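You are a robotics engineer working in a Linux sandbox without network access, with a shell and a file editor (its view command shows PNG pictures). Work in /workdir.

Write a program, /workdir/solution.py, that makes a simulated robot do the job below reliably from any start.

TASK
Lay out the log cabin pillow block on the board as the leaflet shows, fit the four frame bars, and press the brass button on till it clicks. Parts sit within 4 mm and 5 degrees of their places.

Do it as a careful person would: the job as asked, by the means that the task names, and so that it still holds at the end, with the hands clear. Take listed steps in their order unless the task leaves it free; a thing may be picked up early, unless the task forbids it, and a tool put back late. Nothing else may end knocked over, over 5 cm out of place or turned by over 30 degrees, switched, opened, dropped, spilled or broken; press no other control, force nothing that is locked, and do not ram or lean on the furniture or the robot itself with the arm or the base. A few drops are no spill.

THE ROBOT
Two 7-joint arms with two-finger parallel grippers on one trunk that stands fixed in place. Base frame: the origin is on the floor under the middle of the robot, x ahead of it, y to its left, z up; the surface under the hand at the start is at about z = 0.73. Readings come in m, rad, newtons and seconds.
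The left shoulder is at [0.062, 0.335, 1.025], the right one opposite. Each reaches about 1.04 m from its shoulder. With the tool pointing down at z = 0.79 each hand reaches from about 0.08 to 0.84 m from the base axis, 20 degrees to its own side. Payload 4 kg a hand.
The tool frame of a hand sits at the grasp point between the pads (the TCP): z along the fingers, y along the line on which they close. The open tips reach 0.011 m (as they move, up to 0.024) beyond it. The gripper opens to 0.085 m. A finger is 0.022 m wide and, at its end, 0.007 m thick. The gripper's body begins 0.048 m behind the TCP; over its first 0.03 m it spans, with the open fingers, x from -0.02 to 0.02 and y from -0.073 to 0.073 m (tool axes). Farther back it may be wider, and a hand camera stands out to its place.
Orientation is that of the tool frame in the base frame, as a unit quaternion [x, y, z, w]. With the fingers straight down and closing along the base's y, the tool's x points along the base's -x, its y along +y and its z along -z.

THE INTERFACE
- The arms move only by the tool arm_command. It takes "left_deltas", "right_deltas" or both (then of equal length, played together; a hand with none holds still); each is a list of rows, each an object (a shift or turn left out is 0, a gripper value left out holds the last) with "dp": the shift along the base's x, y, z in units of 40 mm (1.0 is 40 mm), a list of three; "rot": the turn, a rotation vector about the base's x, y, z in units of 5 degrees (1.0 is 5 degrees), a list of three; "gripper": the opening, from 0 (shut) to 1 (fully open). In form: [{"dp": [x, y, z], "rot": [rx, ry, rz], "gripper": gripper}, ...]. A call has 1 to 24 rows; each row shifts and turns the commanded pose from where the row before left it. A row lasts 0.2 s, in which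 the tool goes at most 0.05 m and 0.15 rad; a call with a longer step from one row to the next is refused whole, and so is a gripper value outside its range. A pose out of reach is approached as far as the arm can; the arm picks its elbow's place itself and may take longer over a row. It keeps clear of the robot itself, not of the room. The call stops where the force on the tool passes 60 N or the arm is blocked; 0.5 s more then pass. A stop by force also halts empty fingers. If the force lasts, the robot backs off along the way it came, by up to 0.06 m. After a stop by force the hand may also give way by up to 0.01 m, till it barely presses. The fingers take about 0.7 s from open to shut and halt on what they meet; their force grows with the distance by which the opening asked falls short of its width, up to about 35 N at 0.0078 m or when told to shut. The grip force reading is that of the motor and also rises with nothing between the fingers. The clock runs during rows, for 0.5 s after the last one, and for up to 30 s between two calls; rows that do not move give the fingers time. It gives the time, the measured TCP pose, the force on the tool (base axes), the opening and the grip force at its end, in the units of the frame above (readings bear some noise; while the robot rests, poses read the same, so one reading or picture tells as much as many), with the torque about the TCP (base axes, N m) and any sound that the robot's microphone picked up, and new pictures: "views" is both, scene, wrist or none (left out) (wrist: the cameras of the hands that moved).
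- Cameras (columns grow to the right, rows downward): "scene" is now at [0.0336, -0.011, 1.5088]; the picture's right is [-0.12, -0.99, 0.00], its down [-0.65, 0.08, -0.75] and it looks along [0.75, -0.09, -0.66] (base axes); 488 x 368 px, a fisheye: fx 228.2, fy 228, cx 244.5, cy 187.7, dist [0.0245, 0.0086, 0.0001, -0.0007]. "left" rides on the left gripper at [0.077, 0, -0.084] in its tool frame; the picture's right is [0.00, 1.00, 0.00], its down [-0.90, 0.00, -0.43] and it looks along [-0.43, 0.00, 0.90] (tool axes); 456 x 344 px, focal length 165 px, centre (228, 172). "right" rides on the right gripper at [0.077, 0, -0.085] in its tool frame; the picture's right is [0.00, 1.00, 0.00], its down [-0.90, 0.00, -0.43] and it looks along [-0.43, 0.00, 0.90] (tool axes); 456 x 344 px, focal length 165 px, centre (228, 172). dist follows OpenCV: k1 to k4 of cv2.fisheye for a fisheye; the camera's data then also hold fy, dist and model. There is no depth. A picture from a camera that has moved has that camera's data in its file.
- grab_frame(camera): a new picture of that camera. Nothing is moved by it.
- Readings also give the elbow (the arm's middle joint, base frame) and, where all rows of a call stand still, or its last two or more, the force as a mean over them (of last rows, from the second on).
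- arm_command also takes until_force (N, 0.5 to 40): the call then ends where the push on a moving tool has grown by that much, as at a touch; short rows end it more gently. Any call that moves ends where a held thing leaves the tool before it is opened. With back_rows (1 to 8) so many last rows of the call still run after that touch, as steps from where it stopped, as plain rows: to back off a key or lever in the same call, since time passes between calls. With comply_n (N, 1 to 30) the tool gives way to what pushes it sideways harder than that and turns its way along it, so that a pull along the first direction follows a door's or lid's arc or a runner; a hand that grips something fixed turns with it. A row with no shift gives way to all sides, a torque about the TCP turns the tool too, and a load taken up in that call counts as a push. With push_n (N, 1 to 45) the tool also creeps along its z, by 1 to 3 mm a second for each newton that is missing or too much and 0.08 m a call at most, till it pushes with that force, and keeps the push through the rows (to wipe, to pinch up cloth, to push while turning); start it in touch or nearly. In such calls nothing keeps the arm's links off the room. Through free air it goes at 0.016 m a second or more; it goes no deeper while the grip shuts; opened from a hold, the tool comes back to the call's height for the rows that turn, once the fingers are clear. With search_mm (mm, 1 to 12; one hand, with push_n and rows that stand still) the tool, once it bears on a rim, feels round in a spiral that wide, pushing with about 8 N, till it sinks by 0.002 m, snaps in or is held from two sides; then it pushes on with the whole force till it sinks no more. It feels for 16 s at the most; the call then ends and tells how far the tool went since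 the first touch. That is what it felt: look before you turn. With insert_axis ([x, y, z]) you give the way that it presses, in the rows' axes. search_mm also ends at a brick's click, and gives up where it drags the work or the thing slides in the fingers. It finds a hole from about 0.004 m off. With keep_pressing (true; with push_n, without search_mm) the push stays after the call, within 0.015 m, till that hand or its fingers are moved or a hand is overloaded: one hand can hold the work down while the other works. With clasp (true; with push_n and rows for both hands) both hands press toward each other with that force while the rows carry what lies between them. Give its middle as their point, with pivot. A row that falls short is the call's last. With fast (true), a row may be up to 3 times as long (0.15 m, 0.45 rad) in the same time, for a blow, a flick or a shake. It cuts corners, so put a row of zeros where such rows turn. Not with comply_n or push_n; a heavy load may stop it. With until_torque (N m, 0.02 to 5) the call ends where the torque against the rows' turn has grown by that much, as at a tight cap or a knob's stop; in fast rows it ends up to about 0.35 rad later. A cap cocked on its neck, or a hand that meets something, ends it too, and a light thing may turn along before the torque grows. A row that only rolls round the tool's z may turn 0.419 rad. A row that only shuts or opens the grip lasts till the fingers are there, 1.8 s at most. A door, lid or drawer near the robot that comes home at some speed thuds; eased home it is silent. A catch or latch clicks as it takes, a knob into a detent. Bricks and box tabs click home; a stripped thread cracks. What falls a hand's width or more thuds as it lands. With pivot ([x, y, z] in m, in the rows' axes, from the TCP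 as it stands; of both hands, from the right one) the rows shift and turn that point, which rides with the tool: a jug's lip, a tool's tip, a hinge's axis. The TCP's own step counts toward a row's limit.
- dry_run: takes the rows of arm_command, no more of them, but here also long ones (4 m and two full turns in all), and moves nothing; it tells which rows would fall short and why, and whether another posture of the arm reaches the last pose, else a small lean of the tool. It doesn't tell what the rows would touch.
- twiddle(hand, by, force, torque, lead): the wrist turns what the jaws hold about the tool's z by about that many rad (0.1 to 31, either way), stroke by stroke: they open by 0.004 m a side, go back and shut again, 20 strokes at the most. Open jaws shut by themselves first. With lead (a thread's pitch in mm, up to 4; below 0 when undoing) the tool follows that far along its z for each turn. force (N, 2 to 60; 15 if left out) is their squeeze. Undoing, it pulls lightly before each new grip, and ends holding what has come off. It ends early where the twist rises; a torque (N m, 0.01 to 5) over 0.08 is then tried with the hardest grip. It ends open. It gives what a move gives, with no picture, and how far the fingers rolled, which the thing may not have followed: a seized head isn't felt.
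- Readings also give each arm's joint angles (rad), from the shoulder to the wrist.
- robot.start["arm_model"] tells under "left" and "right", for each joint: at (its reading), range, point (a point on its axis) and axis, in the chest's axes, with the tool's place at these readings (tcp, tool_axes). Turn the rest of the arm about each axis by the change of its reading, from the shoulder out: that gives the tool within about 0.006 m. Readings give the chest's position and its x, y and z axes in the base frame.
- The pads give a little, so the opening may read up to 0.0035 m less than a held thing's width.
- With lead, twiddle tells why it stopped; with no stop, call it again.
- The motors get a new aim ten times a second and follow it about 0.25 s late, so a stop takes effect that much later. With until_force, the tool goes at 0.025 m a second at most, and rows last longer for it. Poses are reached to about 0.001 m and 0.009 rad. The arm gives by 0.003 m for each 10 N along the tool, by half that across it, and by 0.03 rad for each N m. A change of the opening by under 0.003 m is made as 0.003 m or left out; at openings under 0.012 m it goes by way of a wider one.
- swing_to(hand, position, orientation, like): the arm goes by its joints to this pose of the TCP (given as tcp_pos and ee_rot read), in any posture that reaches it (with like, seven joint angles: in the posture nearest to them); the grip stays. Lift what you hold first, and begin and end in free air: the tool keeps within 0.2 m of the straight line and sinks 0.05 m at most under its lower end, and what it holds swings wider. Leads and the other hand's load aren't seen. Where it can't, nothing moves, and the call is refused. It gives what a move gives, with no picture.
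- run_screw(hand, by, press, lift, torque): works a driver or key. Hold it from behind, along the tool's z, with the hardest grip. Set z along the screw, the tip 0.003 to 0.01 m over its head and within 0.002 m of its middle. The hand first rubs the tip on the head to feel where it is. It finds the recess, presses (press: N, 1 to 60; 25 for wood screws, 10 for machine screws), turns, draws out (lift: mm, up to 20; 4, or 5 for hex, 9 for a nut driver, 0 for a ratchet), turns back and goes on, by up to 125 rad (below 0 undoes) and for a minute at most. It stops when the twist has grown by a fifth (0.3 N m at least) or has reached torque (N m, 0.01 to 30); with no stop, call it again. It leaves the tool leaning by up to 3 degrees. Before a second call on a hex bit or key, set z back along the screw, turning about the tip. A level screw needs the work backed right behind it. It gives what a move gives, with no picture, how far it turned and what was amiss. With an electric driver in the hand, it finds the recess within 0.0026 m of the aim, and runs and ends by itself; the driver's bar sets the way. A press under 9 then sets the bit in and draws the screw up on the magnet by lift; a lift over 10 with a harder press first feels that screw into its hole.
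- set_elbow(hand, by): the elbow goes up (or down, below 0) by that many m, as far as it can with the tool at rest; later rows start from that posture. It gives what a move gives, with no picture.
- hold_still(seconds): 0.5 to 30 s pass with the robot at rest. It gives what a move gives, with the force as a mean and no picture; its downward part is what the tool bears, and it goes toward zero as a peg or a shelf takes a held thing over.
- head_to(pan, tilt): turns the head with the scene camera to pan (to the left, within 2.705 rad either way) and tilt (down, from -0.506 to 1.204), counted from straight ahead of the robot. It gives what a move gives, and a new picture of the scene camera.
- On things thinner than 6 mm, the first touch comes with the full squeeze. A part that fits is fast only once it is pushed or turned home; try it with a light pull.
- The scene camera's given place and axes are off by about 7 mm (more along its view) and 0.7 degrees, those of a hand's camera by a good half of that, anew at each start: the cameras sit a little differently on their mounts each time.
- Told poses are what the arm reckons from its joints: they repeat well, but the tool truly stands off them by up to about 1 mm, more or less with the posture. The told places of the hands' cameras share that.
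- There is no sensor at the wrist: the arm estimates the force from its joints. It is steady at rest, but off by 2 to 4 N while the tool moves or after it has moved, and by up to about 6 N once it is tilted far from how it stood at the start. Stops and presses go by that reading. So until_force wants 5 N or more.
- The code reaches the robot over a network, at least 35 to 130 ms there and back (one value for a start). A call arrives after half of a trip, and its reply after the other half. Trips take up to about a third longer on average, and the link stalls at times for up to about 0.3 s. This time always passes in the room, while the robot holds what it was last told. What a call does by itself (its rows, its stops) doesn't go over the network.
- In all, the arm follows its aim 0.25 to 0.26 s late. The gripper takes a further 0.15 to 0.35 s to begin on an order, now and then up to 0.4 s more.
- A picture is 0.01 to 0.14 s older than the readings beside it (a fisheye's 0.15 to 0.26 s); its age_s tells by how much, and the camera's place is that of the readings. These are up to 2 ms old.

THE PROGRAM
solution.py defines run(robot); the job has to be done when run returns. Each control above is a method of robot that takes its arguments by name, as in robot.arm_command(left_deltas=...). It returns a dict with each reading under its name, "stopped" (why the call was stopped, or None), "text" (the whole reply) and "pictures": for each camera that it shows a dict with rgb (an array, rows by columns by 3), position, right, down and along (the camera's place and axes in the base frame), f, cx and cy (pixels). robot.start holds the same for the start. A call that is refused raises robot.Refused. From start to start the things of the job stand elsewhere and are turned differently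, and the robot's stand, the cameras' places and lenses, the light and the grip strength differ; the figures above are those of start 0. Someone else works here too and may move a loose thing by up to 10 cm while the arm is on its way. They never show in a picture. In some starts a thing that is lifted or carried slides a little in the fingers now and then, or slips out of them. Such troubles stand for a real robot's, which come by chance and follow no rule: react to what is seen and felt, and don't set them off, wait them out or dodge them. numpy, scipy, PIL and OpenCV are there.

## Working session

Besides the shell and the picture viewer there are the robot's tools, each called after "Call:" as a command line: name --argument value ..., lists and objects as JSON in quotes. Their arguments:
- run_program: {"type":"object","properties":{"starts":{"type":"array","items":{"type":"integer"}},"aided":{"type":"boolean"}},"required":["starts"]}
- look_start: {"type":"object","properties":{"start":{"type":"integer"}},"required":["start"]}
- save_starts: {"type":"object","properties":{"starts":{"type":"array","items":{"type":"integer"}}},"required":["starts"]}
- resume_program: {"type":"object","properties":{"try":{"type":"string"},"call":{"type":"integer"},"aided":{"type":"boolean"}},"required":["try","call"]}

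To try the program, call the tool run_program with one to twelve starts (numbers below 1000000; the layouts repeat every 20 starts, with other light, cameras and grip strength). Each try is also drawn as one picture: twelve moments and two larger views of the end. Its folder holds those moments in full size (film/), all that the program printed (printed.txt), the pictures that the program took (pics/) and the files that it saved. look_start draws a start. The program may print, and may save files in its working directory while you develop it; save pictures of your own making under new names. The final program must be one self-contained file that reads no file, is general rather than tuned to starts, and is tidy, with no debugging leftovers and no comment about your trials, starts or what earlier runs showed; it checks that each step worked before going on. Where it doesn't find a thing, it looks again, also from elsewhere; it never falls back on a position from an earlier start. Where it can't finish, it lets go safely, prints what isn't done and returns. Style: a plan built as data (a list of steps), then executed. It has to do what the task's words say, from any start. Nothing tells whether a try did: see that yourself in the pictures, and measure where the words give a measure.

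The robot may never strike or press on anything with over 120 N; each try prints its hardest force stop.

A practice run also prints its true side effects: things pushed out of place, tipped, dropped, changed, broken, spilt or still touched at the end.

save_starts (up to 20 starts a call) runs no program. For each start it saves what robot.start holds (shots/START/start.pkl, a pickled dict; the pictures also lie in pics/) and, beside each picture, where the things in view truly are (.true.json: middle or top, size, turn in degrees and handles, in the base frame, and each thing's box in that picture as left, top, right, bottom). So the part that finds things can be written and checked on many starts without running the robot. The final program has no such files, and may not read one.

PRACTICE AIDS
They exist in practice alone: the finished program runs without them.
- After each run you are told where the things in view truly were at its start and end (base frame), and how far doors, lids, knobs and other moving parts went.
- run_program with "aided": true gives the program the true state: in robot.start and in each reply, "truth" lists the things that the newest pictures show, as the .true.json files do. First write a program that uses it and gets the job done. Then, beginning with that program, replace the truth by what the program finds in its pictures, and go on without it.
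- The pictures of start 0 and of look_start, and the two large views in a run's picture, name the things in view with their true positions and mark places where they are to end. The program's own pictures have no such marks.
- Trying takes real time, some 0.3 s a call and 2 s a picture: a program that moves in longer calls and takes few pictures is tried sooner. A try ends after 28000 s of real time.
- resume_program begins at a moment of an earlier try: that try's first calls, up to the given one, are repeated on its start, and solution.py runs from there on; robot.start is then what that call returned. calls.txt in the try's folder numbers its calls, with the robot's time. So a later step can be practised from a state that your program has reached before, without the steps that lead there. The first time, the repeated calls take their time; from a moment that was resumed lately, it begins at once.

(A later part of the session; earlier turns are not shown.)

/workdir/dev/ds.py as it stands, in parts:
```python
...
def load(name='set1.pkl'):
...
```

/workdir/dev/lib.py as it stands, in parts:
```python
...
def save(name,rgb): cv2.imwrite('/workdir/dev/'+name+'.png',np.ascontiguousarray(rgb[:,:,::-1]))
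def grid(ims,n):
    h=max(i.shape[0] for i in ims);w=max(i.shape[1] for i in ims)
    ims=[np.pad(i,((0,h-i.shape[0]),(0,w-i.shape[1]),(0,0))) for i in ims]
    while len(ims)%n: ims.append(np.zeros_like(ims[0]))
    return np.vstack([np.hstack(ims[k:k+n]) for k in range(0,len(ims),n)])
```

View /workdir/dev/t.png

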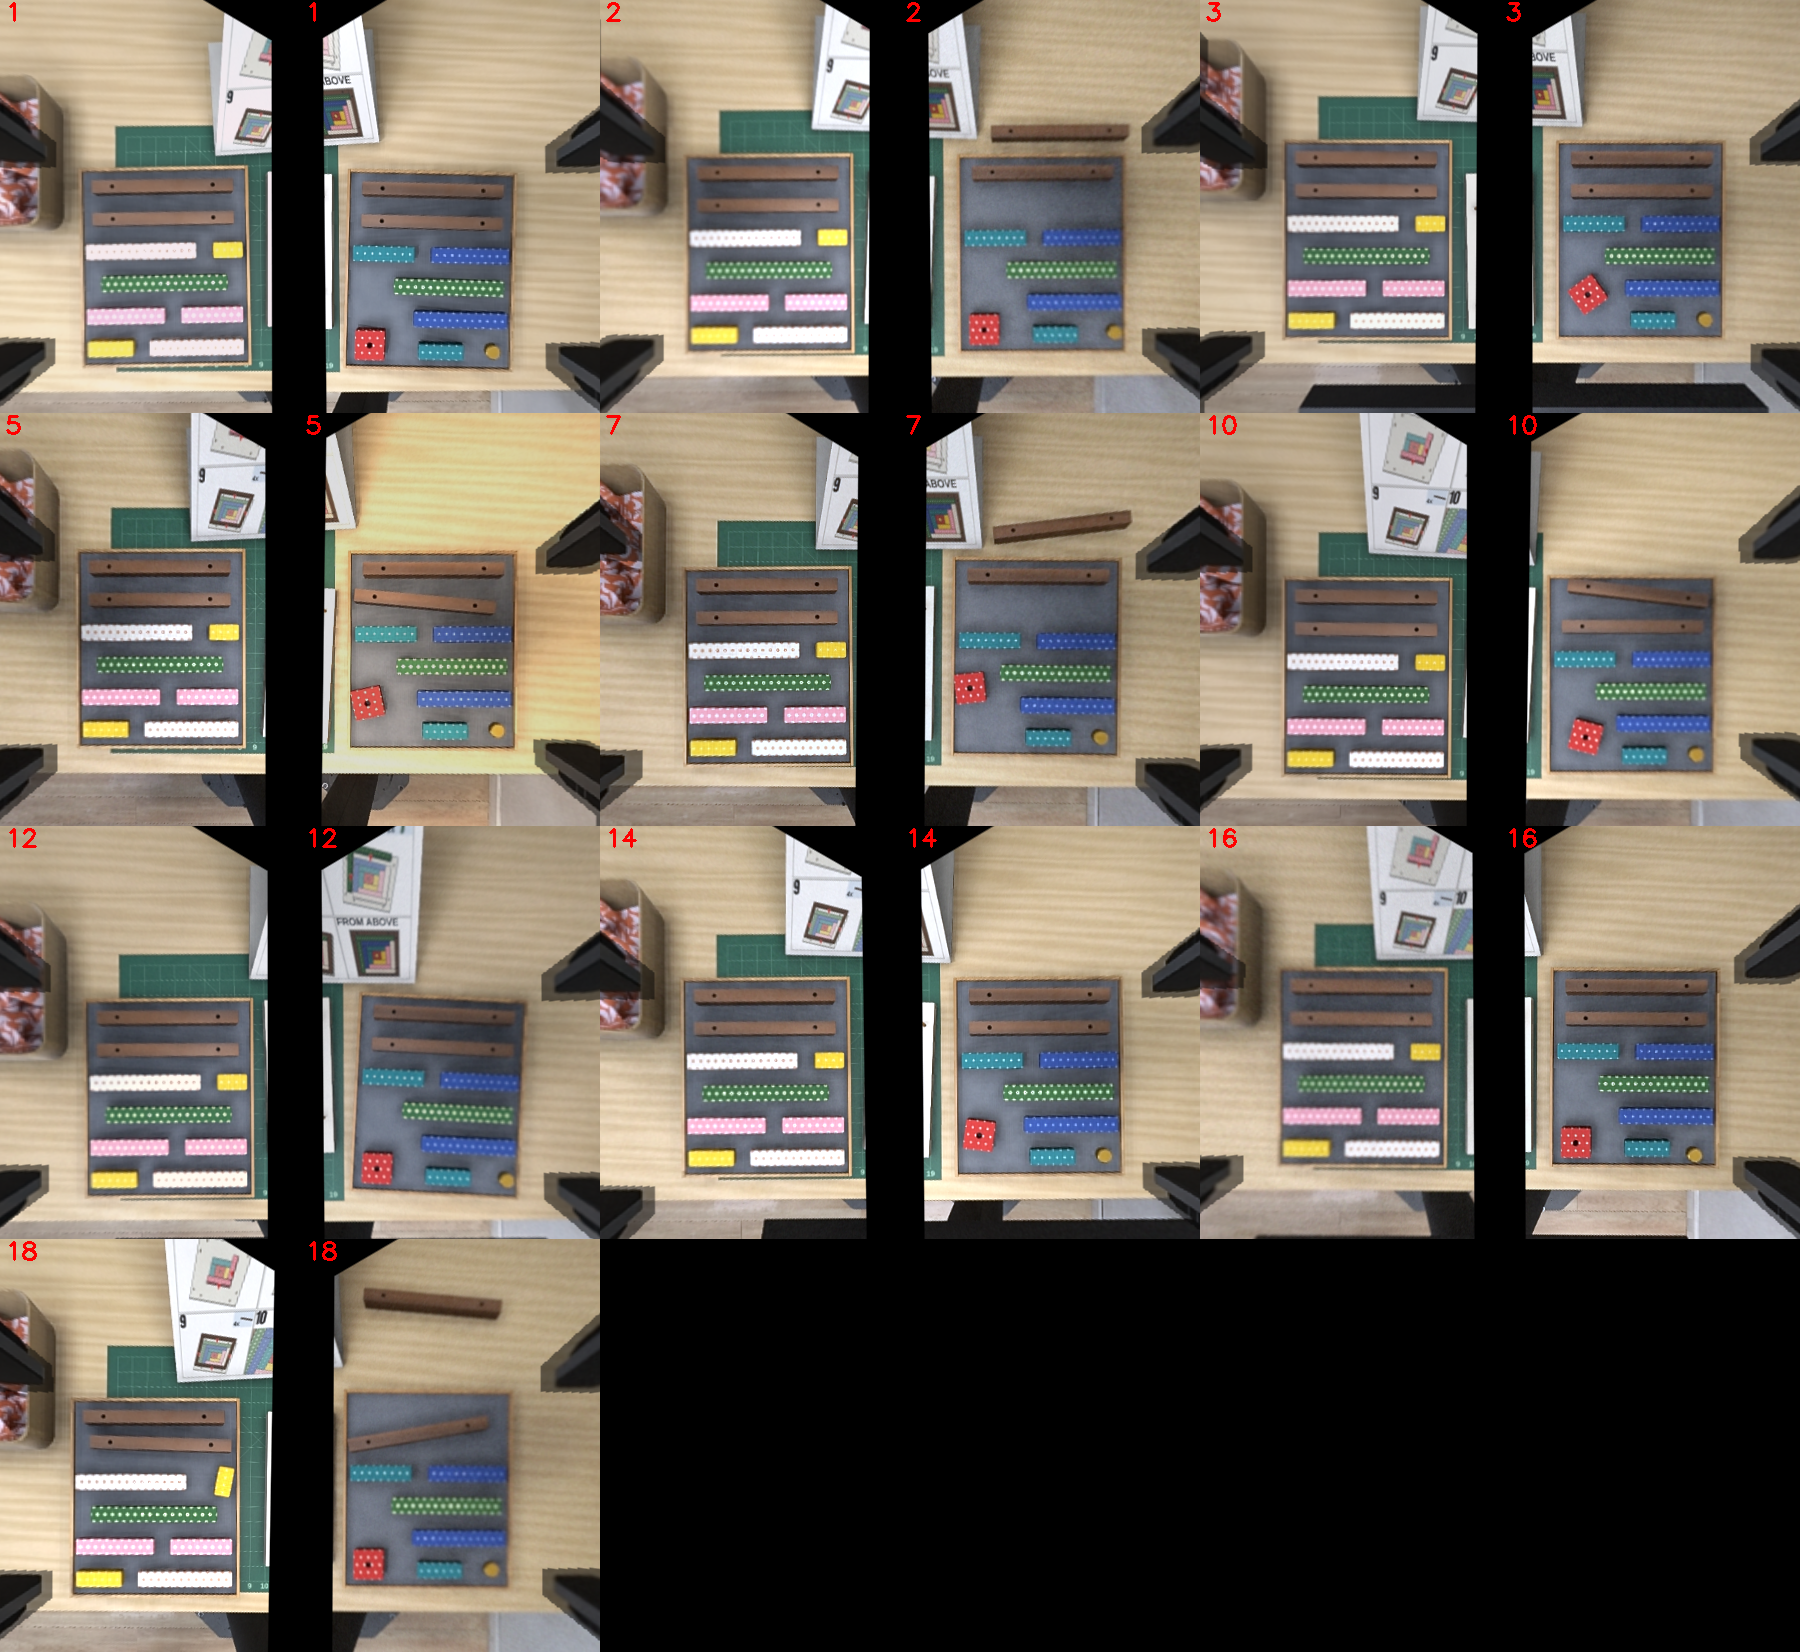

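```bash
cd /workdir; ls; ls src dev runs | head -100; cat src/00_head.py src/10_kit.py src/20_geom.py
```

```text
dev
pics
runs
shots
solution.py
src
start0
dev:
base0.py
build.sh
cal0.py
cal11.npy
cal12.npy
cal7.npy
cal8.npy
cal9.npy
collect.py
ds.py
k.py
kin0.py
lib.py
m2.py
meas.py
mont.py
mont_a.png
mont_b.png
s0_left.png
s0_right.png
s0_scene.png
set1.pkl
sol.py
t.png
t1.py
t2.png

runs:
002_start1
003_start0
004_start0
005_start0
006_start1
006_start10
006_start12
006_start13
006_start14
006_start16
006_start18
006_start2
006_start3
006_start5
006_start7

src:
00_head.py
10_kit.py
20_geom.py
30_hand.py
40_shot.py
50_board.py
"""Lays out the log cabin pillow block, fits its four frame bars and presses the brass button on.

The job is the list PLAN, one step for each part in the leaflet's order. Each hand camera is first
calibrated against the board. Every part is then found and measured in pictures, watched while it
is carried, and checked where it was put before the next step begins.

Poses are 4 x 4 matrices in the base frame; lengths are in m and angles in degrees. A part's frame
lies in its middle, with x along its length and z up. The board's frame lies in the middle of its
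top, with x away from the robot.
"""
from dataclasses import dataclass
from itertools import product

import cv2
import numpy as np
from scipy.ndimage import gaussian_filter1d, map_coordinates
from scipy.optimize import least_squares
from scipy.spatial.transform import Rotation

MM = 0.001

# ---------------------------------------------------------------------------- the kit and the plan

TABLE_Z = 0.73
BOARD_SIDE, BOARD_THICK = 256 * MM, 12 * MM
TRAY_FLOOR = 7 * MM
POST_HEIGHT, DOWEL_HEIGHT = 23.5 * MM, 15 * MM
BLOCK_HEIGHT = 16 * MM


@dataclass(frozen=True)
class Part:
    name: str
    kind: str
    colour: str
    size: tuple
    rounding: float = 0.0
    holes: tuple = ()           # (x, radius) of each hole through it


@dataclass(frozen=True)
class Step:
    action: str
    part: Part
    x: float                    # the part's place in the board's frame
    y: float
    turn: float


def strip(name, length):
    return Part(f"{name} strip", "strip", name.split()[1], (length * MM, 26 * MM, BLOCK_HEIGHT), 2.5 * MM)


PATCH = Part("middle patch", "patch", "red", (48 * MM, 48 * MM, BLOCK_HEIGHT), 2.5 * MM, ((0.0, 4.75 * MM),))
BAR = Part("frame bar", "bar", "brown", (225 * MM, 20 * MM, 18 * MM), 0.0,
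           ((-80 * MM, 3.65 * MM), (80 * MM, 3.65 * MM)))
BUTTON = Part("brass button", "button", "brass", (24 * MM, 24 * MM, 12 * MM), 1.5 * MM)

PLAN = [Step(action, part, x * MM, y * MM, turn) for action, part, x, y, turn in [
    ("thread", PATCH, 0, 0, 0),
    ("lay", strip("short yellow", 48), 0, -37, 0),
    ("lay", strip("long yellow", 74), -37, -13, 90),
    ("lay", strip("short teal", 74), -13, 37, 0),
    ("lay", strip("long teal", 100), 37, 0, 90),
    ("lay", strip("short pink", 100), 0, -63, 0),
    ("lay", strip("long pink", 126), -63, -13, 90),
    ("lay", strip("short blue", 126), -13, 63, 0),
    ("lay", strip("long blue", 152), 63, 0, 90),
    ("lay", strip("short white", 152), 0, -89, 0),
    ("lay", strip("long white", 178), -89, -13, 90),
    ("lay", strip("short green", 178), -13, 89, 0),
    ("lay", strip("long green", 204), 89, 0, 90),
    ("fit", BAR, 113, 10, 90),
    ("fit", BAR, 10, -113, 0),
    ("fit", BAR, -113, -10, 90),
    ("fit", BAR, -10, 113, 0),
    ("press", BUTTON, 0, 0, 0),
]]


class Trouble(Exception):
    """A move or a check went wrong; the step may be tried again."""


# ---------------------------------------------------------------------------- poses

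def shift(x=0.0, y=0.0, z=0.0):
    pose = np.eye(4)
    pose[:3, 3] = x, y, z
    return pose


def turn(x=0.0, y=0.0, z=0.0):
    """The turn by this rotation vector, in degrees."""
    pose = np.eye(4)
    pose[:3, :3] = cv2.Rodrigues(np.radians([x, y, z], dtype=float))[0]
    return pose


def nudge(pose, by):
    """The pose after a shift (mm) and a turn (degrees) in its own axes."""
    return pose @ shift(*np.multiply(by[:3], MM)) @ turn(*by[3:6])


def inverse(pose):
    return np.linalg.inv(pose)


def carry(pose, points):
    """Points given in the pose's frame, in the frame that the pose is given in."""
    return np.asarray(points, float) @ pose[:3, :3].T + pose[:3, 3]


def turn_between(start, end):
    return Rotation.from_matrix(end[:3, :3] @ start[:3, :3].T).as_rotvec(degrees=True)


def blend(start, end, share):
    pose = turn(*share * turn_between(start, end)) @ start
    pose[:3, 3] = start[:3, 3] + share * (end[:3, 3] - start[:3, 3])
    return pose


def heading(pose):
    return np.degrees(np.arctan2(pose[1, 0], pose[0, 0]))


def wrapped(angle, period=360.0):
    return (angle + period / 2) % period - period / 2


def flat(x, y, z, yaw=0.0):
    return shift(x, y, z) @ turn(z=yaw)


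def raised(pose, by):
    return shift(z=by) @ pose


def distance(a, b):
    return float(np.linalg.norm(a[:3, 3] - b[:3, 3]))


def tool_at(x, y, z, yaw, lean=0.0):
    """The tool pointing down, its camera on the side that `yaw` names (0: away from the robot).

    `lean` tips it about the line on which the fingers close; above 0 the wrist goes to the camera's side.
    """
    return flat(x, y, z, yaw) @ turn(x=180) @ turn(y=-lean)
```

```bash
cd /workdir; cat src/30_hand.py src/40_shot.py
```

```text
# ---------------------------------------------------------------------------- the arms

FULL_OPENING = 0.085
FINGER_HALF_WIDTH, FINGER_THICK = 11 * MM, 7 * MM
WRIST_BEHIND_TCP = 0.31
WRIST_RANGE = (0.262, 0.722)    # from the shoulder; nearer than this, the elbow swings far out
MOST_ROWS = 24


def tip_reach(opening):
    """How far the finger tips reach beyond the TCP; they move on an arc."""
    return np.sqrt(0.0575 ** 2 - (opening / 2 - 0.0055) ** 2) - 0.0334


def lowest_tip(tool, opening):
    """The height of the lowest corner of the finger tips."""
    side = opening / 2 + FINGER_THICK
    corners = list(product((-FINGER_HALF_WIDTH, FINGER_HALF_WIDTH), (-side, side), [tip_reach(opening)]))
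    return carry(tool, corners)[:, 2].min()


def tips_at(tool, z, opening):
    """The tool moved up or down until its finger tips are at this height."""
    return raised(tool, z - lowest_tip(tool, opening))


def camera_pose(picture):
    pose = shift(*picture["position"])
    axes = np.column_stack([picture["right"], picture["down"], picture["along"]])
    pose[:3, :3] = Rotation.from_matrix(axes).as_matrix()
    return pose


class Hand:
    """One arm with its gripper and its camera."""

    def __init__(self, robot, side):
        self.robot, self.side = robot, side
        self.outward = 1 if side == "left" else -1
        self.reply = robot.start
        model = robot.start["arm_model"][side]
        self.shoulder = np.add(model["point"][1], robot.start["chest position"])
        tool = self.pose
        tool[:3, :3] = Rotation.from_matrix(np.transpose(model["tool_axes"])).as_matrix()
        self.told_mount = inverse(tool) @ camera_pose(robot.start["pictures"][side])
        self.mount = self.told_mount
        self.aim = tool
        self.white = None           # the board's colour as this camera sees it

    def read(self, name):
        return self.reply[f"{self.side}_{name}"]

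    @property
    def pose(self):
        picture = self.reply.get("pictures", {}).get(self.side)
        if picture is not None and self.reply is not self.robot.start:
            return camera_pose(picture) @ inverse(self.told_mount)
        pose = shift(*self.read("tcp_pos"))
        pose[:3, :3] = Rotation.from_quat(self.read("ee_rot")).as_matrix()
        return pose

    @property
    def opening(self):
        return self.read("grip_width")

    def wrist_distance(self, tool):
        return float(np.linalg.norm(carry(tool, [0, 0, -WRIST_BEHIND_TCP]) - self.shoulder))

    def reaches(self, tool):
        return WRIST_RANGE[0] <= self.wrist_distance(tool) <= WRIST_RANGE[1]

    def within_reach(self, tool):
        """The pose slid toward or away from the shoulder as little as the arm needs."""
        for _ in range(100):
            if self.reaches(tool):
                break
            away = carry(tool, [0, 0, -WRIST_BEHIND_TCP])[:2] - self.shoulder[:2]
            sign = 1 if self.wrist_distance(tool) < WRIST_RANGE[0] else -1
            tool = shift(*sign * 5 * MM * away / np.linalg.norm(away)) @ tool
        return tool

    def way(self, start, end, step):
        """Poses along the straight way, eased in and out. The wrist never turns through its stop."""
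        swing = wrapped(heading(end)) - wrapped(heading(start))
        level_end = turn(z=-swing) @ end
        level_end[:3, 3] = end[:3, 3]
        angle = np.hypot(swing, np.linalg.norm(turn_between(start, level_end)))
        count = int(np.ceil(max(distance(start, end) / step, angle / 6.5, 1e-6)))
        speeds = np.ones(count) if count < 3 else np.r_[0.5, np.ones(count - 1), 0.5]
        poses = []
        for share in np.cumsum(speeds) / speeds.sum():
            pose = blend(start, level_end, share)
            pose[:3, :3] = turn(z=share * swing)[:3, :3] @ pose[:3, :3]
            poses.append(pose)
        return poses

    def move(self, *goals, step=0.04, look=False, **options):
        """Goes through the goals, each a pose or an opening of the fingers.

        Returns whether the move ran to its end; with `look`, self.shot is a picture taken there.
        """
        rows = []
        for goal in goals:
            if np.isscalar(goal):
                rows.append({"gripper": float(np.clip(goal / FULL_OPENING, 0, 1))})
                continue
            for pose in self.way(self.aim, goal, step):
                rows.append({"dp": ((pose[:3, 3] - self.aim[:3, 3]) / 0.04).tolist(),
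                             "rot": (turn_between(self.aim, pose) / 5).tolist()})
                self.aim = pose
        if look:
            rows.append({})
        while rows:
            batch, rows = rows[:MOST_ROWS], rows[MOST_ROWS:]
            self.reply = self.robot.arm_command(**{f"{self.side}_deltas": batch}, **options,
                                                views="wrist" if look and not rows else "none")
            if self.reply["stopped"]:
                self.aim = self.pose
                break
        if look:
            self.take_shot()
        return not self.reply["stopped"]

    def go(self, *goals, **options):
        """A move through free air."""
        if not self.move(*goals, **options):
            raise Trouble(f"the {self.side} arm was {self.reply['stopped']}")

    def take_shot(self):
        picture = self.reply.get("pictures", {}).get(self.side)
        if picture is None:
            picture = self.robot.grab_frame(camera=self.side)["pictures"][self.side]
        self.shot = Shot(picture, self)
        return self.shot

    def settle(self, goal, within=0.3 * MM):
        """Takes out what the joints' friction has left between the tool and the goal."""
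        for _ in range(4):
            if np.linalg.norm((self.pose - goal)[:2, 3]) < within and abs(self.pose[2, 3] - goal[2, 3]) < 2 * within \
                    and np.linalg.norm(turn_between(self.pose, goal)) < 0.25:
                return
            self.aim = blend(self.aim, self.pose, 0.7)
            self.go(goal)

    def unwind(self):
        """Turns the last joint toward the middle of its range, so that all later turns are free."""
        axis = self.robot.start["arm_model"][self.side]["axis"][6]
        quarter = -np.sign(axis[2]) * np.clip(np.degrees(self.read("joint angles")[6]), -90, 90)
        self.reply = self.robot.arm_command(**{f"{self.side}_deltas": [{"rot": [0, 0, quarter / 5 / 14]}] * 14})
        self.aim = self.pose

    def raise_elbow(self):
        """Stands the elbow above the line from shoulder to wrist, clear of the wall."""
        self.reply = self.robot.set_elbow(hand=self.side, by=0.2)


# ---------------------------------------------------------------------------- pictures

class Shot:
    """A picture of a hand camera, with the tool's pose and opening at that moment."""

    def __init__(self, picture, hand):
        self.hand = hand
        self.rgb = picture["rgb"].astype(np.float32)
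        self.focal = picture["f"]
        self.centre = np.array([picture["cx"], picture["cy"]]) - 0.5
        self.tool = camera_pose(picture) @ inverse(hand.told_mount)
        self.opening = hand.opening
        self.clear = self.clear_of_gripper()

    @property
    def camera(self):
        return self.tool @ self.hand.mount

    def project(self, points, camera=None):
        seen = carry(inverse(self.camera if camera is None else camera), points)
        return self.centre + self.focal * seen[..., :2] / np.maximum(seen[..., 2:], 5 * MM)

    def clear_of_gripper(self):
        """1 where the picture shows the room, 0 where the gripper may hide it."""
        gap, tip = self.opening / 2, tip_reach(self.opening)
        boxes = [((-0.03, 0.03), (-0.04, 0.04), (-0.09, -0.058))]
        for side in (-1, 1):
            boxes.append(((-0.012, 0.012), (side * (gap - 0.5 * MM), side * (gap + 0.010)), (tip - 0.04, tip + MM)))
            boxes.append(((-0.015, 0.015), (side * (gap - 0.5 * MM), side * (gap + 0.026)), (tip - 0.06, tip - 0.036)))
            boxes.append(((-0.02, 0.02), (side * (gap / 2 + 0.004), side * 0.075), (-0.085, tip - 0.05)))
        clear = np.ones(self.rgb.shape[:2], np.uint8)
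        for box in boxes:
            corners = self.project(carry(self.tool, list(product(*box))))
            cv2.fillConvexPoly(clear, cv2.convexHull(corners.round().astype(np.int32)), 0)
        return cv2.erode(clear, np.ones((3, 3)), borderValue=0)

    def sample(self, image, pixels):
        return map_coordinates(image, [pixels[..., 1], pixels[..., 0]], order=1, mode="constant")


def plan_grid(middle, half_x, half_y, cell):
    """Points of a level grid round `middle`, rows along the base's x and columns along its y."""
    xs, ys = np.arange(-half_x, half_x, cell), np.arange(-half_y, half_y, cell)
    return np.stack(np.meshgrid(xs, ys, [0.0], indexing="ij"), -1)[:, :, 0] + middle


def plan_view(image, pixels):
    return cv2.remap(image, *np.moveaxis(pixels.astype(np.float32), -1, 0), cv2.INTER_LINEAR)


def head_pixels(picture, points):
    seen = carry(inverse(camera_pose(picture)), points)
    off_axis = np.maximum(np.linalg.norm(seen[..., :2], axis=-1), 1e-9)
    angle = np.arctan2(off_axis, seen[..., 2])
    if picture.get("model") == "fisheye":
        radius = angle * (1 + sum(k * angle ** (2 * n + 2) for n, k in enumerate(picture["dist"])))
    else:
        radius = np.tan(np.minimum(angle, 1.5))
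    focal = [picture["f"], picture.get("fy", picture["f"])]
    return np.array([picture["cx"], picture["cy"]]) - 0.5 + focal * seen[..., :2] * (radius / off_axis)[..., None]


def box_means(image, yaw, cell, boxes):
    """For every cell of a plan view, the image's mean over each box (x, y, length, width) set there at this yaw."""
    side = int(np.hypot(*image.shape)) + 2
    spin = cv2.getRotationMatrix2D(((image.shape[1] - 1) / 2, (image.shape[0] - 1) / 2), -yaw, 1)
    spin[:, 2] += (side - np.array(image.shape[::-1])) / 2
    spun = cv2.warpAffine(image, spin, (side, side))
    means = []
    for x, y, length, width in boxes:
        mean = cv2.blur(spun, (int(width / cell) | 1, int(length / cell) | 1))
        back = spin + [[0, 0, y / cell], [0, 0, x / cell]]
        means.append(cv2.warpAffine(mean, back, image.shape[::-1], flags=cv2.INTER_LINEAR | cv2.WARP_INVERSE_MAP))
    return np.array(means)


def peak_along(scores, offsets):
    """For each row of scores, the offset of its highest point and the score there."""
    rows = np.arange(len(scores))
    best = scores[:, 1:-1].argmax(1) + 1
    before, top, after = (scores[rows, best + k] for k in (-1, 0, 1))
    between = np.clip(0.5 * (after - before) / np.maximum(2 * top - before - after, 1e-9), -1, 1)
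    return offsets[best] + between * (offsets[1] - offsets[0]), top


@dataclass
class Edges:
    """Points of a model, and where the edges that belong to them were found in one picture."""
    shot: Shot
    points: np.ndarray
    pixels: np.ndarray
    normals: np.ndarray
    found: np.ndarray
    group: np.ndarray           # the side or the hole that each point belongs to

    def misses(self, pose, camera=None):
        """How far, in pixels, each model point lies outside the edge found for it."""
        return ((self.shot.project(carry(pose, self.points), camera) - self.pixels) * self.normals).sum(1)
```

```bash
cd /workdir; cat src/50_board.py dev/collect.py dev/ds.py dev/lib.py dev/build.sh
```

```text
# ---------------------------------------------------------------------------- finding the board

def board_in_head_picture(picture):
    """The board's rough pose, or None: an evenly bright square with darker ground on its sides."""
    cell, half, rim = 4 * MM, BOARD_SIDE / 2, 12 * MM
    grid = plan_grid([0.55, 0.0, TABLE_Z + BOARD_THICK], 0.48, 0.6, cell)
    paleness = plan_view(picture["rgb"].min(2).astype(np.float32), head_pixels(picture, grid))
    roughness = np.abs(paleness - cv2.GaussianBlur(paleness, (0, 0), 3))
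    best = (0.25, None)
    for yaw in range(-45, 45, 2):
        bands = [box for at in (half - rim, half + rim) for sign in (-1, 1)
                 for box in ((sign * at, 0, rim, 1.7 * half), (0, sign * at, 1.7 * half, rim))]
        means = box_means(paleness, yaw, cell, bands)
        rough = box_means(roughness, yaw, cell, [(0, 0, 1.5 * half, 1.5 * half)])[0]
        steps = (means[:4] - means[4:]) / (means[:4].mean(0) + 20)
        score = (steps.mean(0) + steps.min(0)) / 2 - 2 * rough / (means[:4].mean(0) + 20)
        if score.max() > best[0]:
            best = (score.max(), flat(*grid.reshape(-1, 3)[score.argmax()], yaw))
    return best[1]


def board_edges(shot, board, reach):
    """Looks for the step from the pale board to its ground, up to `reach` pixels from where it is expected."""
    along = np.linspace(-0.47, 0.47, 48) * BOARD_SIDE
    side = np.column_stack([np.full_like(along, BOARD_SIDE / 2), along, 0 * along])
    points = np.vstack([carry(turn(z=90 * k), side) for k in range(4)])
    ahead = np.vstack([carry(turn(z=90 * k), side + [0, MM, 0]) for k in range(4)])
    pixels = shot.project(carry(board, points))
    tangents = shot.project(carry(board, ahead)) - pixels
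    normals = tangents[:, ::-1] * [-1, 1] / np.maximum(np.linalg.norm(tangents, axis=1), 1e-9)[:, None]
    offsets = np.arange(-reach - 3, reach + 3.1, 0.25)
    lines = pixels[:, None] + offsets[:, None] * normals[:, None]
    paleness = shot.sample(shot.rgb.min(2), lines)
    steps = -4 * gaussian_filter1d(paleness, 3, axis=1, order=1)
    offset, strength = peak_along(steps[:, 12:-12], offsets[12:-12])
    pixels = pixels + offset[:, None] * normals
    inside = shot.sample(shot.rgb.min(2), pixels - 2.5 * normals)
    seen = shot.sample(shot.clear.astype(np.float32), lines).min(1) > 0.9
    found = (inside > 0.55 * np.percentile(inside[seen], 80) if seen.any() else seen) & (inside > 70) \
        & (strength > 0.06 * inside)
    return Edges(shot, points[seen], pixels[seen], normals[seen], found[seen], np.repeat(range(4), len(along))[seen])


def board_support(edges, board):
    """How many points on each of the board's sides agree with this pose."""
    return sum(np.bincount(e.group[e.found & (np.abs(e.misses(board)) < 0.8)], minlength=4) for e in edges)


def fit_board(shot, board, reaches=(6, 3, 2), free=(0, 1, 5)):
    """The board's pose refined in one picture, or None where too little of its outline agrees."""
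    for reach in reaches:
        edges = board_edges(shot, board, reach)

        def moved(values):
            by = np.zeros(6)
            by[list(free)] = values
            return nudge(board, by)

        def misses(values):
            return np.r_[edges.misses(moved(values))[edges.found], 0.1 * values]

        board = moved(least_squares(misses, np.zeros(len(free)), loss="cauchy", f_scale=reach / 5).x)
    support = board_support([edges], board)
    return board if min(support[0] + support[2], support[1] + support[3]) >= 10 else None


def calibrate(hand, shots, board):
    """Fits the camera's mount and the board's place to pictures from several sides. Returns the board's pose."""
    for reach in (12, 6, 3, 2):
        edges = [board_edges(shot, board, reach) for shot in shots]

        def unpack(values):
            return nudge(hand.mount, values[:6]), nudge(board, [*values[6:8], 0, 0, 0, values[8]])

        def misses(values):
            mount, pose = unpack(values)
            return np.concatenate([e.misses(pose, e.shot.tool @ mount)[e.found] + values[9] for e in edges]
                                  + [0.02 * values[:9], values[9:]])

        hand.mount, board = unpack(least_squares(misses, np.zeros(10), loss="cauchy", f_scale=reach / 6).x)
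    if board_support(edges, board).min() < 40:
        raise Trouble(f"the {hand.side} camera's pictures of the board don't agree")
    spots = plan_grid([0, 0, 0], 0.09, 0.09, 0.01).reshape(-1, 3)
    colours = []
    for shot in shots:
        shot.clear = shot.clear_of_gripper()
        pixels = shot.project(carry(board, spots))
        pixels = pixels[shot.sample(shot.clear, pixels) > 0]
        colours.append(np.column_stack([shot.sample(shot.rgb[..., k], pixels) for k in range(3)]))
    hand.white = np.median(np.vstack(colours), axis=0)
    return board


import pickle
def run(robot):
    log=[]
    hands=[Hand(robot,s) for s in ('left','right')]
    truth=robot.start['truth']
    board=board_in_head_picture(robot.start['pictures']['scene'])
    bx,by=board[:2,3]
    def rec(h,tag,**k):
        log.append(dict(side=h.side,tag=tag,pic=h.reply['pictures'][h.side],opening=h.opening,elbow=h.read('elbow'),q=h.read('joint angles'),**k))
    def park(h): return h.within_reach(tool_at(bx,by+h.outward*0.33,1.0,-90*h.outward))
    for h in hands[::-1]:
        h.unwind();h.raise_elbow();print(h.side,np.round(h.read('joint angles'),2),h.read('elbow'))
        h.go(park(h))
    out={}
    for h in hands:
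        shots=[];b=board
        for yaw,z in ((-90*h.outward,0.95),(0,0.90),(90*h.outward,0.88),(45*h.outward,0.84)):
            g=h.within_reach(tool_at(b[0,3],b[1,3],z,yaw)@shift(-0.03))
            h.go(g,look=True);rec(h,'cal');shots.append(h.shot)
            if len(shots)==1: b=fit_board(h.shot,b,(24,12,6,3,2),(0,1,2,5)); b[2,3]=board[2,3]
        b=calibrate(h,shots,b)
        spot=carry(b,[-0.04,h.outward*0.04,0])
        t=tips_at(tool_at(*spot,0),spot[2]+0.008,0)
        h.go(0.0,t)
        h.move(raised(t,-0.016),step=0.002,until_force=8)
        z=lowest_tip(h.pose,0);f=h.read('ft_force')
        b[2,3]=z
        b=calibrate(h,shots,b)
        d=inverse(h.told_mount)@h.mount
        print(h.side,'z',round(z,4),f,'board',b[:2,3].round(4),round(heading(b),2),truth[0]['centre'],truth[0]['yaw'],(d[:3,3]*1000).round(1),turn_between(np.eye(4),d).round(2),h.white.round())
        out[h.side]=dict(mount=h.mount,told=h.told_mount,board=b,white=h.white)
        h.go(raised(t,0.1),FULL_OPENING,park(h),look=True);rec(h,'survey')
        mine=[t for t in truth[1:] if (t['centre'][1]-by)*h.outward>0]
        mine=[t for t in mine if h.reaches(tool_at(*t['centre'][:2],0.79,90))]
        rng=np.random.default_rng(int(abs(bx*1e4)))
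        for k in rng.permutation(len(mine))[:3]:
            t=mine[k];yaw=wrapped(t['yaw']+90*h.outward,180)-90*h.outward
            g=tips_at(tool_at(*t['centre'],yaw),0.80,0.04)
            h.go(g,0.04,look=True);rec(h,'hover',thing=t)
            h.go(raised(g,-0.038),look=True);rec(h,'low',thing=t)
            h.go(g)
        h.go(park(h))
    print('elbow y',min(l['elbow'][1] for l in log))
    pickle.dump(dict(log=log,cal=out,truth=truth,start=robot.start),open('data.pkl','wb'))
from sol import *
import lib,pickle
class R: pass
def load(name='set1.pkl'):
    S=pickle.load(open(name,'rb'));out=[]
    for k,D in sorted(S.items()):
        r=R();r.start=D['start']
        for side in ('left','right'):
            h=Hand(r,side);c=D['cal'][side];h.mount=c['mount'];h.white=c['white'];h.board=c['board']
            for l in D['log']:
                if l['side']==side:
                    h.reply={side+'_grip_width':l['opening']};s=Shot(l['pic'],h);s.tag=l['tag'];s.start=k;s.thing=l.get('thing');s.truth=D['truth'];out.append(s)
    return out
PARTS=[s.part for s in PLAN[:13]]+[BAR,BAR]
def truth_pose(t): return flat(*t['centre'],t['yaw'])
import pickle,cv2,numpy as np,json
def proj(p,P):
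    d=np.asarray(P,float)-p['position']
    z=d@p['along']
    return np.stack([p['cx']+p['f']*(d@p['right'])/z,p['cy']+p['f']*(d@p['down'])/z],-1)
def ortho(p,x0,x1,y0,y1,z,res):
    xs=np.arange(x1,x0,-res);ys=np.arange(y1,y0,-res)
    X,Y=np.meshgrid(xs,ys,indexing='ij')
    uv=proj(p,np.stack([X,Y,np.full_like(X,z)],-1)).astype(np.float32)-0.5
    return cv2.remap(p['rgb'],uv[...,0],uv[...,1],cv2.INTER_CUBIC)
def save(name,rgb): cv2.imwrite('/workdir/dev/'+name+'.png',np.ascontiguousarray(rgb[:,:,::-1]))
def grid(ims,n):
    h=max(i.shape[0] for i in ims);w=max(i.shape[1] for i in ims)
    ims=[np.pad(i,((0,h-i.shape[0]),(0,w-i.shape[1]),(0,0))) for i in ims]
    while len(ims)%n: ims.append(np.zeros_like(ims[0]))
    return np.vstack([np.hstack(ims[k:k+n]) for k in range(0,len(ims),n)])
#!/bin/bash
cd /workdir; cat "$@" > solution.py; python3 -c "import ast;ast.parse(open('solution.py').read())"
```

View /workdir/start0/pics/000_scene.png

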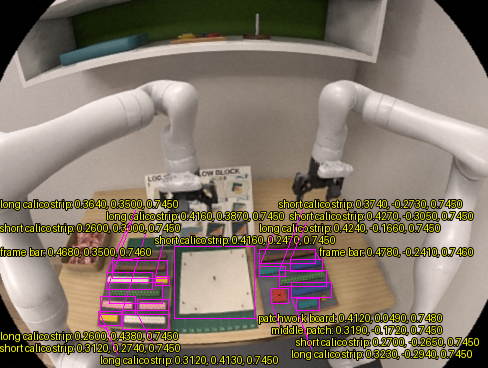

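```bash
cd /workdir/dev; nproc; free -g; cat > v1.py <<'E'
from ds import *
S=load()
ims=[s.rgb.astype(np.uint8) for s in S if s.tag=='survey']
lib.save('t',lib.grid(ims[:12],4))
print(len(S),[ (s.start,s.hand.side,s.hand.white.round()) for s in S if s.tag=='survey'])
print(S[0].truth)
E
python3 v1.py
```

```text
2
               total        used        free      shared  buff/cache   available
Mem:               3           0           3           0           0           3
Swap:              0           0           0
220 [(1, 'left', array([228., 240., 234.], dtype=float32)), (1, 'right', array([203., 204., 193.], dtype=float32)), (2, 'left', array([201., 192., 174.], dtype=float32)), (2, 'right', array([214., 203., 183.], dtype=float32)), (3, 'left', array([229., 225., 228.], dtype=float32)), (3, 'right', array([208., 206., 204.], dtype=float32)), (5, 'left', array([197., 185., 171.], dtype=float32)), (5, 'right', array([254., 254., 252.], dtype=float32)), (7, 'left', array([223., 195., 167.], dtype=float32)), (7, 'right', array([210., 200., 176.], dtype=float32)), (10, 'left', array([198., 187., 169.], dtype=float32)), (10, 'right', array([186., 178., 161.], dtype=float32)), (12, 'left', array([204., 222., 232.], dtype=float32)), (12, 'right', array([195., 212., 222.], dtype=float32)), (14, 'left', array([209., 204., 186.], dtype=float32)), (14, 'right', array([197., 187., 168.], dtype=float32)), (16, 'left', array([214., 211., 198.], dtype=float32)), (16, 'right', array([228., 212., 193.], dtype=float32)), (18, 'left', array([174., 168., 159.], dtype=float32)), (18, 'right', array([188., 169., 153.], dtype=float32))]
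[{'name': 'patchwork board', 'centre': [0.522, 0.102, 0.748], 'size': [0.256, 0.256, 0.036], 'yaw': -90.0, 'tilt': 0, 'foot_top_z': [0.73, 0.765]}, {'name': 'middle patch', 'centre': [0.37, -0.089, 0.745], 'size': [0.048, 0.048, 0.016], 'yaw': -92.0, 'tilt': 0, 'foot_top_z': [0.737, 0.753]}, {'name': 'short calico strip', 'centre': [0.522, 0.297, 0.745], 'size': [0.048, 0.026, 0.016], 'yaw': -89.0, 'tilt': 0, 'foot_top_z': [0.737, 0.753]}, {'name': 'long calico strip', 'centre': [0.364, 0.486, 0.745], 'size': [0.074, 0.026, 0.016], 'yaw': -89.0, 'tilt': 0, 'foot_top_z': [0.737, 0.753]}, {'name': 'short calico strip', 'centre': [0.358, -0.204, 0.745], 'size': [0.074, 0.026, 0.016], 'yaw': -92.0, 'tilt': 0, 'foot_top_z': [0.737, 0.753]}, {'name': 'long calico strip', 'centre': [0.517, -0.113, 0.745], 'size': [0.1, 0.026, 0.016], 'yaw': -92.0, 'tilt': 0, 'foot_top_z': [0.737, 0.753]}, {'name': 'short calico strip', 'centre': [0.417, 0.323, 0.745], 'size': [0.1, 0.026, 0.016], 'yaw': -89.0, 'tilt': 0, 'foot_top_z': [0.737, 0.753]}, {'name': 'long calico strip', 'centre': [0.416, 0.462, 0.745], 'size': [0.126, 0.026, 0.016], 'yaw': -89.0, 'tilt': 0, 'foot_top_z': [0.737, 0.753]}, {'name': 'short calico strip', 'centre': [0.512, -0.252, 0.745], 'size': [0.126, 0.026, 0.016], 'yaw': -92.0, 'tilt': 0, 'foot_top_z': [0.737, 0.753]}, {'name': 'long calico strip', 'centre': [0.409, -0.236, 0.745], 'size': [0.152, 0.026, 0.016], 'yaw': -92.0, 'tilt': 0, 'foot_top_z': [0.737, 0.753]}, {'name': 'short calico strip', 'centre': [0.365, 0.348, 0.745], 'size': [0.152, 0.026, 0.016], 'yaw': -89.0, 'tilt': 0, 'foot_top_z': [0.737, 0.753]}, {'name': 'long calico strip', 'centre': [0.52, 0.437, 0.745], 'size': [0.178, 0.026, 0.016], 'yaw': -89.0, 'tilt': 0, 'foot_top_z': [0.737, 0.753]}, {'name':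 'short calico strip', 'centre': [0.461, -0.217, 0.745], 'size': [0.178, 0.026, 0.016], 'yaw': -92.0, 'tilt': 0, 'foot_top_z': [0.737, 0.753]}, {'name': 'long calico strip', 'centre': [0.469, 0.399, 0.745], 'size': [0.204, 0.026, 0.016], 'yaw': -89.0, 'tilt': 0, 'foot_top_z': [0.737, 0.753]}, {'name': 'frame bar', 'centre': [0.573, 0.4, 0.746], 'size': [0.225, 0.02, 0.018], 'yaw': -89.0, 'tilt': 0, 'foot_top_z': [0.737, 0.755]}, {'name': 'frame bar', 'centre': [0.566, -0.191, 0.746], 'size': [0.225, 0.02, 0.018], 'yaw': -92.0, 'tilt': 0, 'foot_top_z': [0.737, 0.755]}]
```

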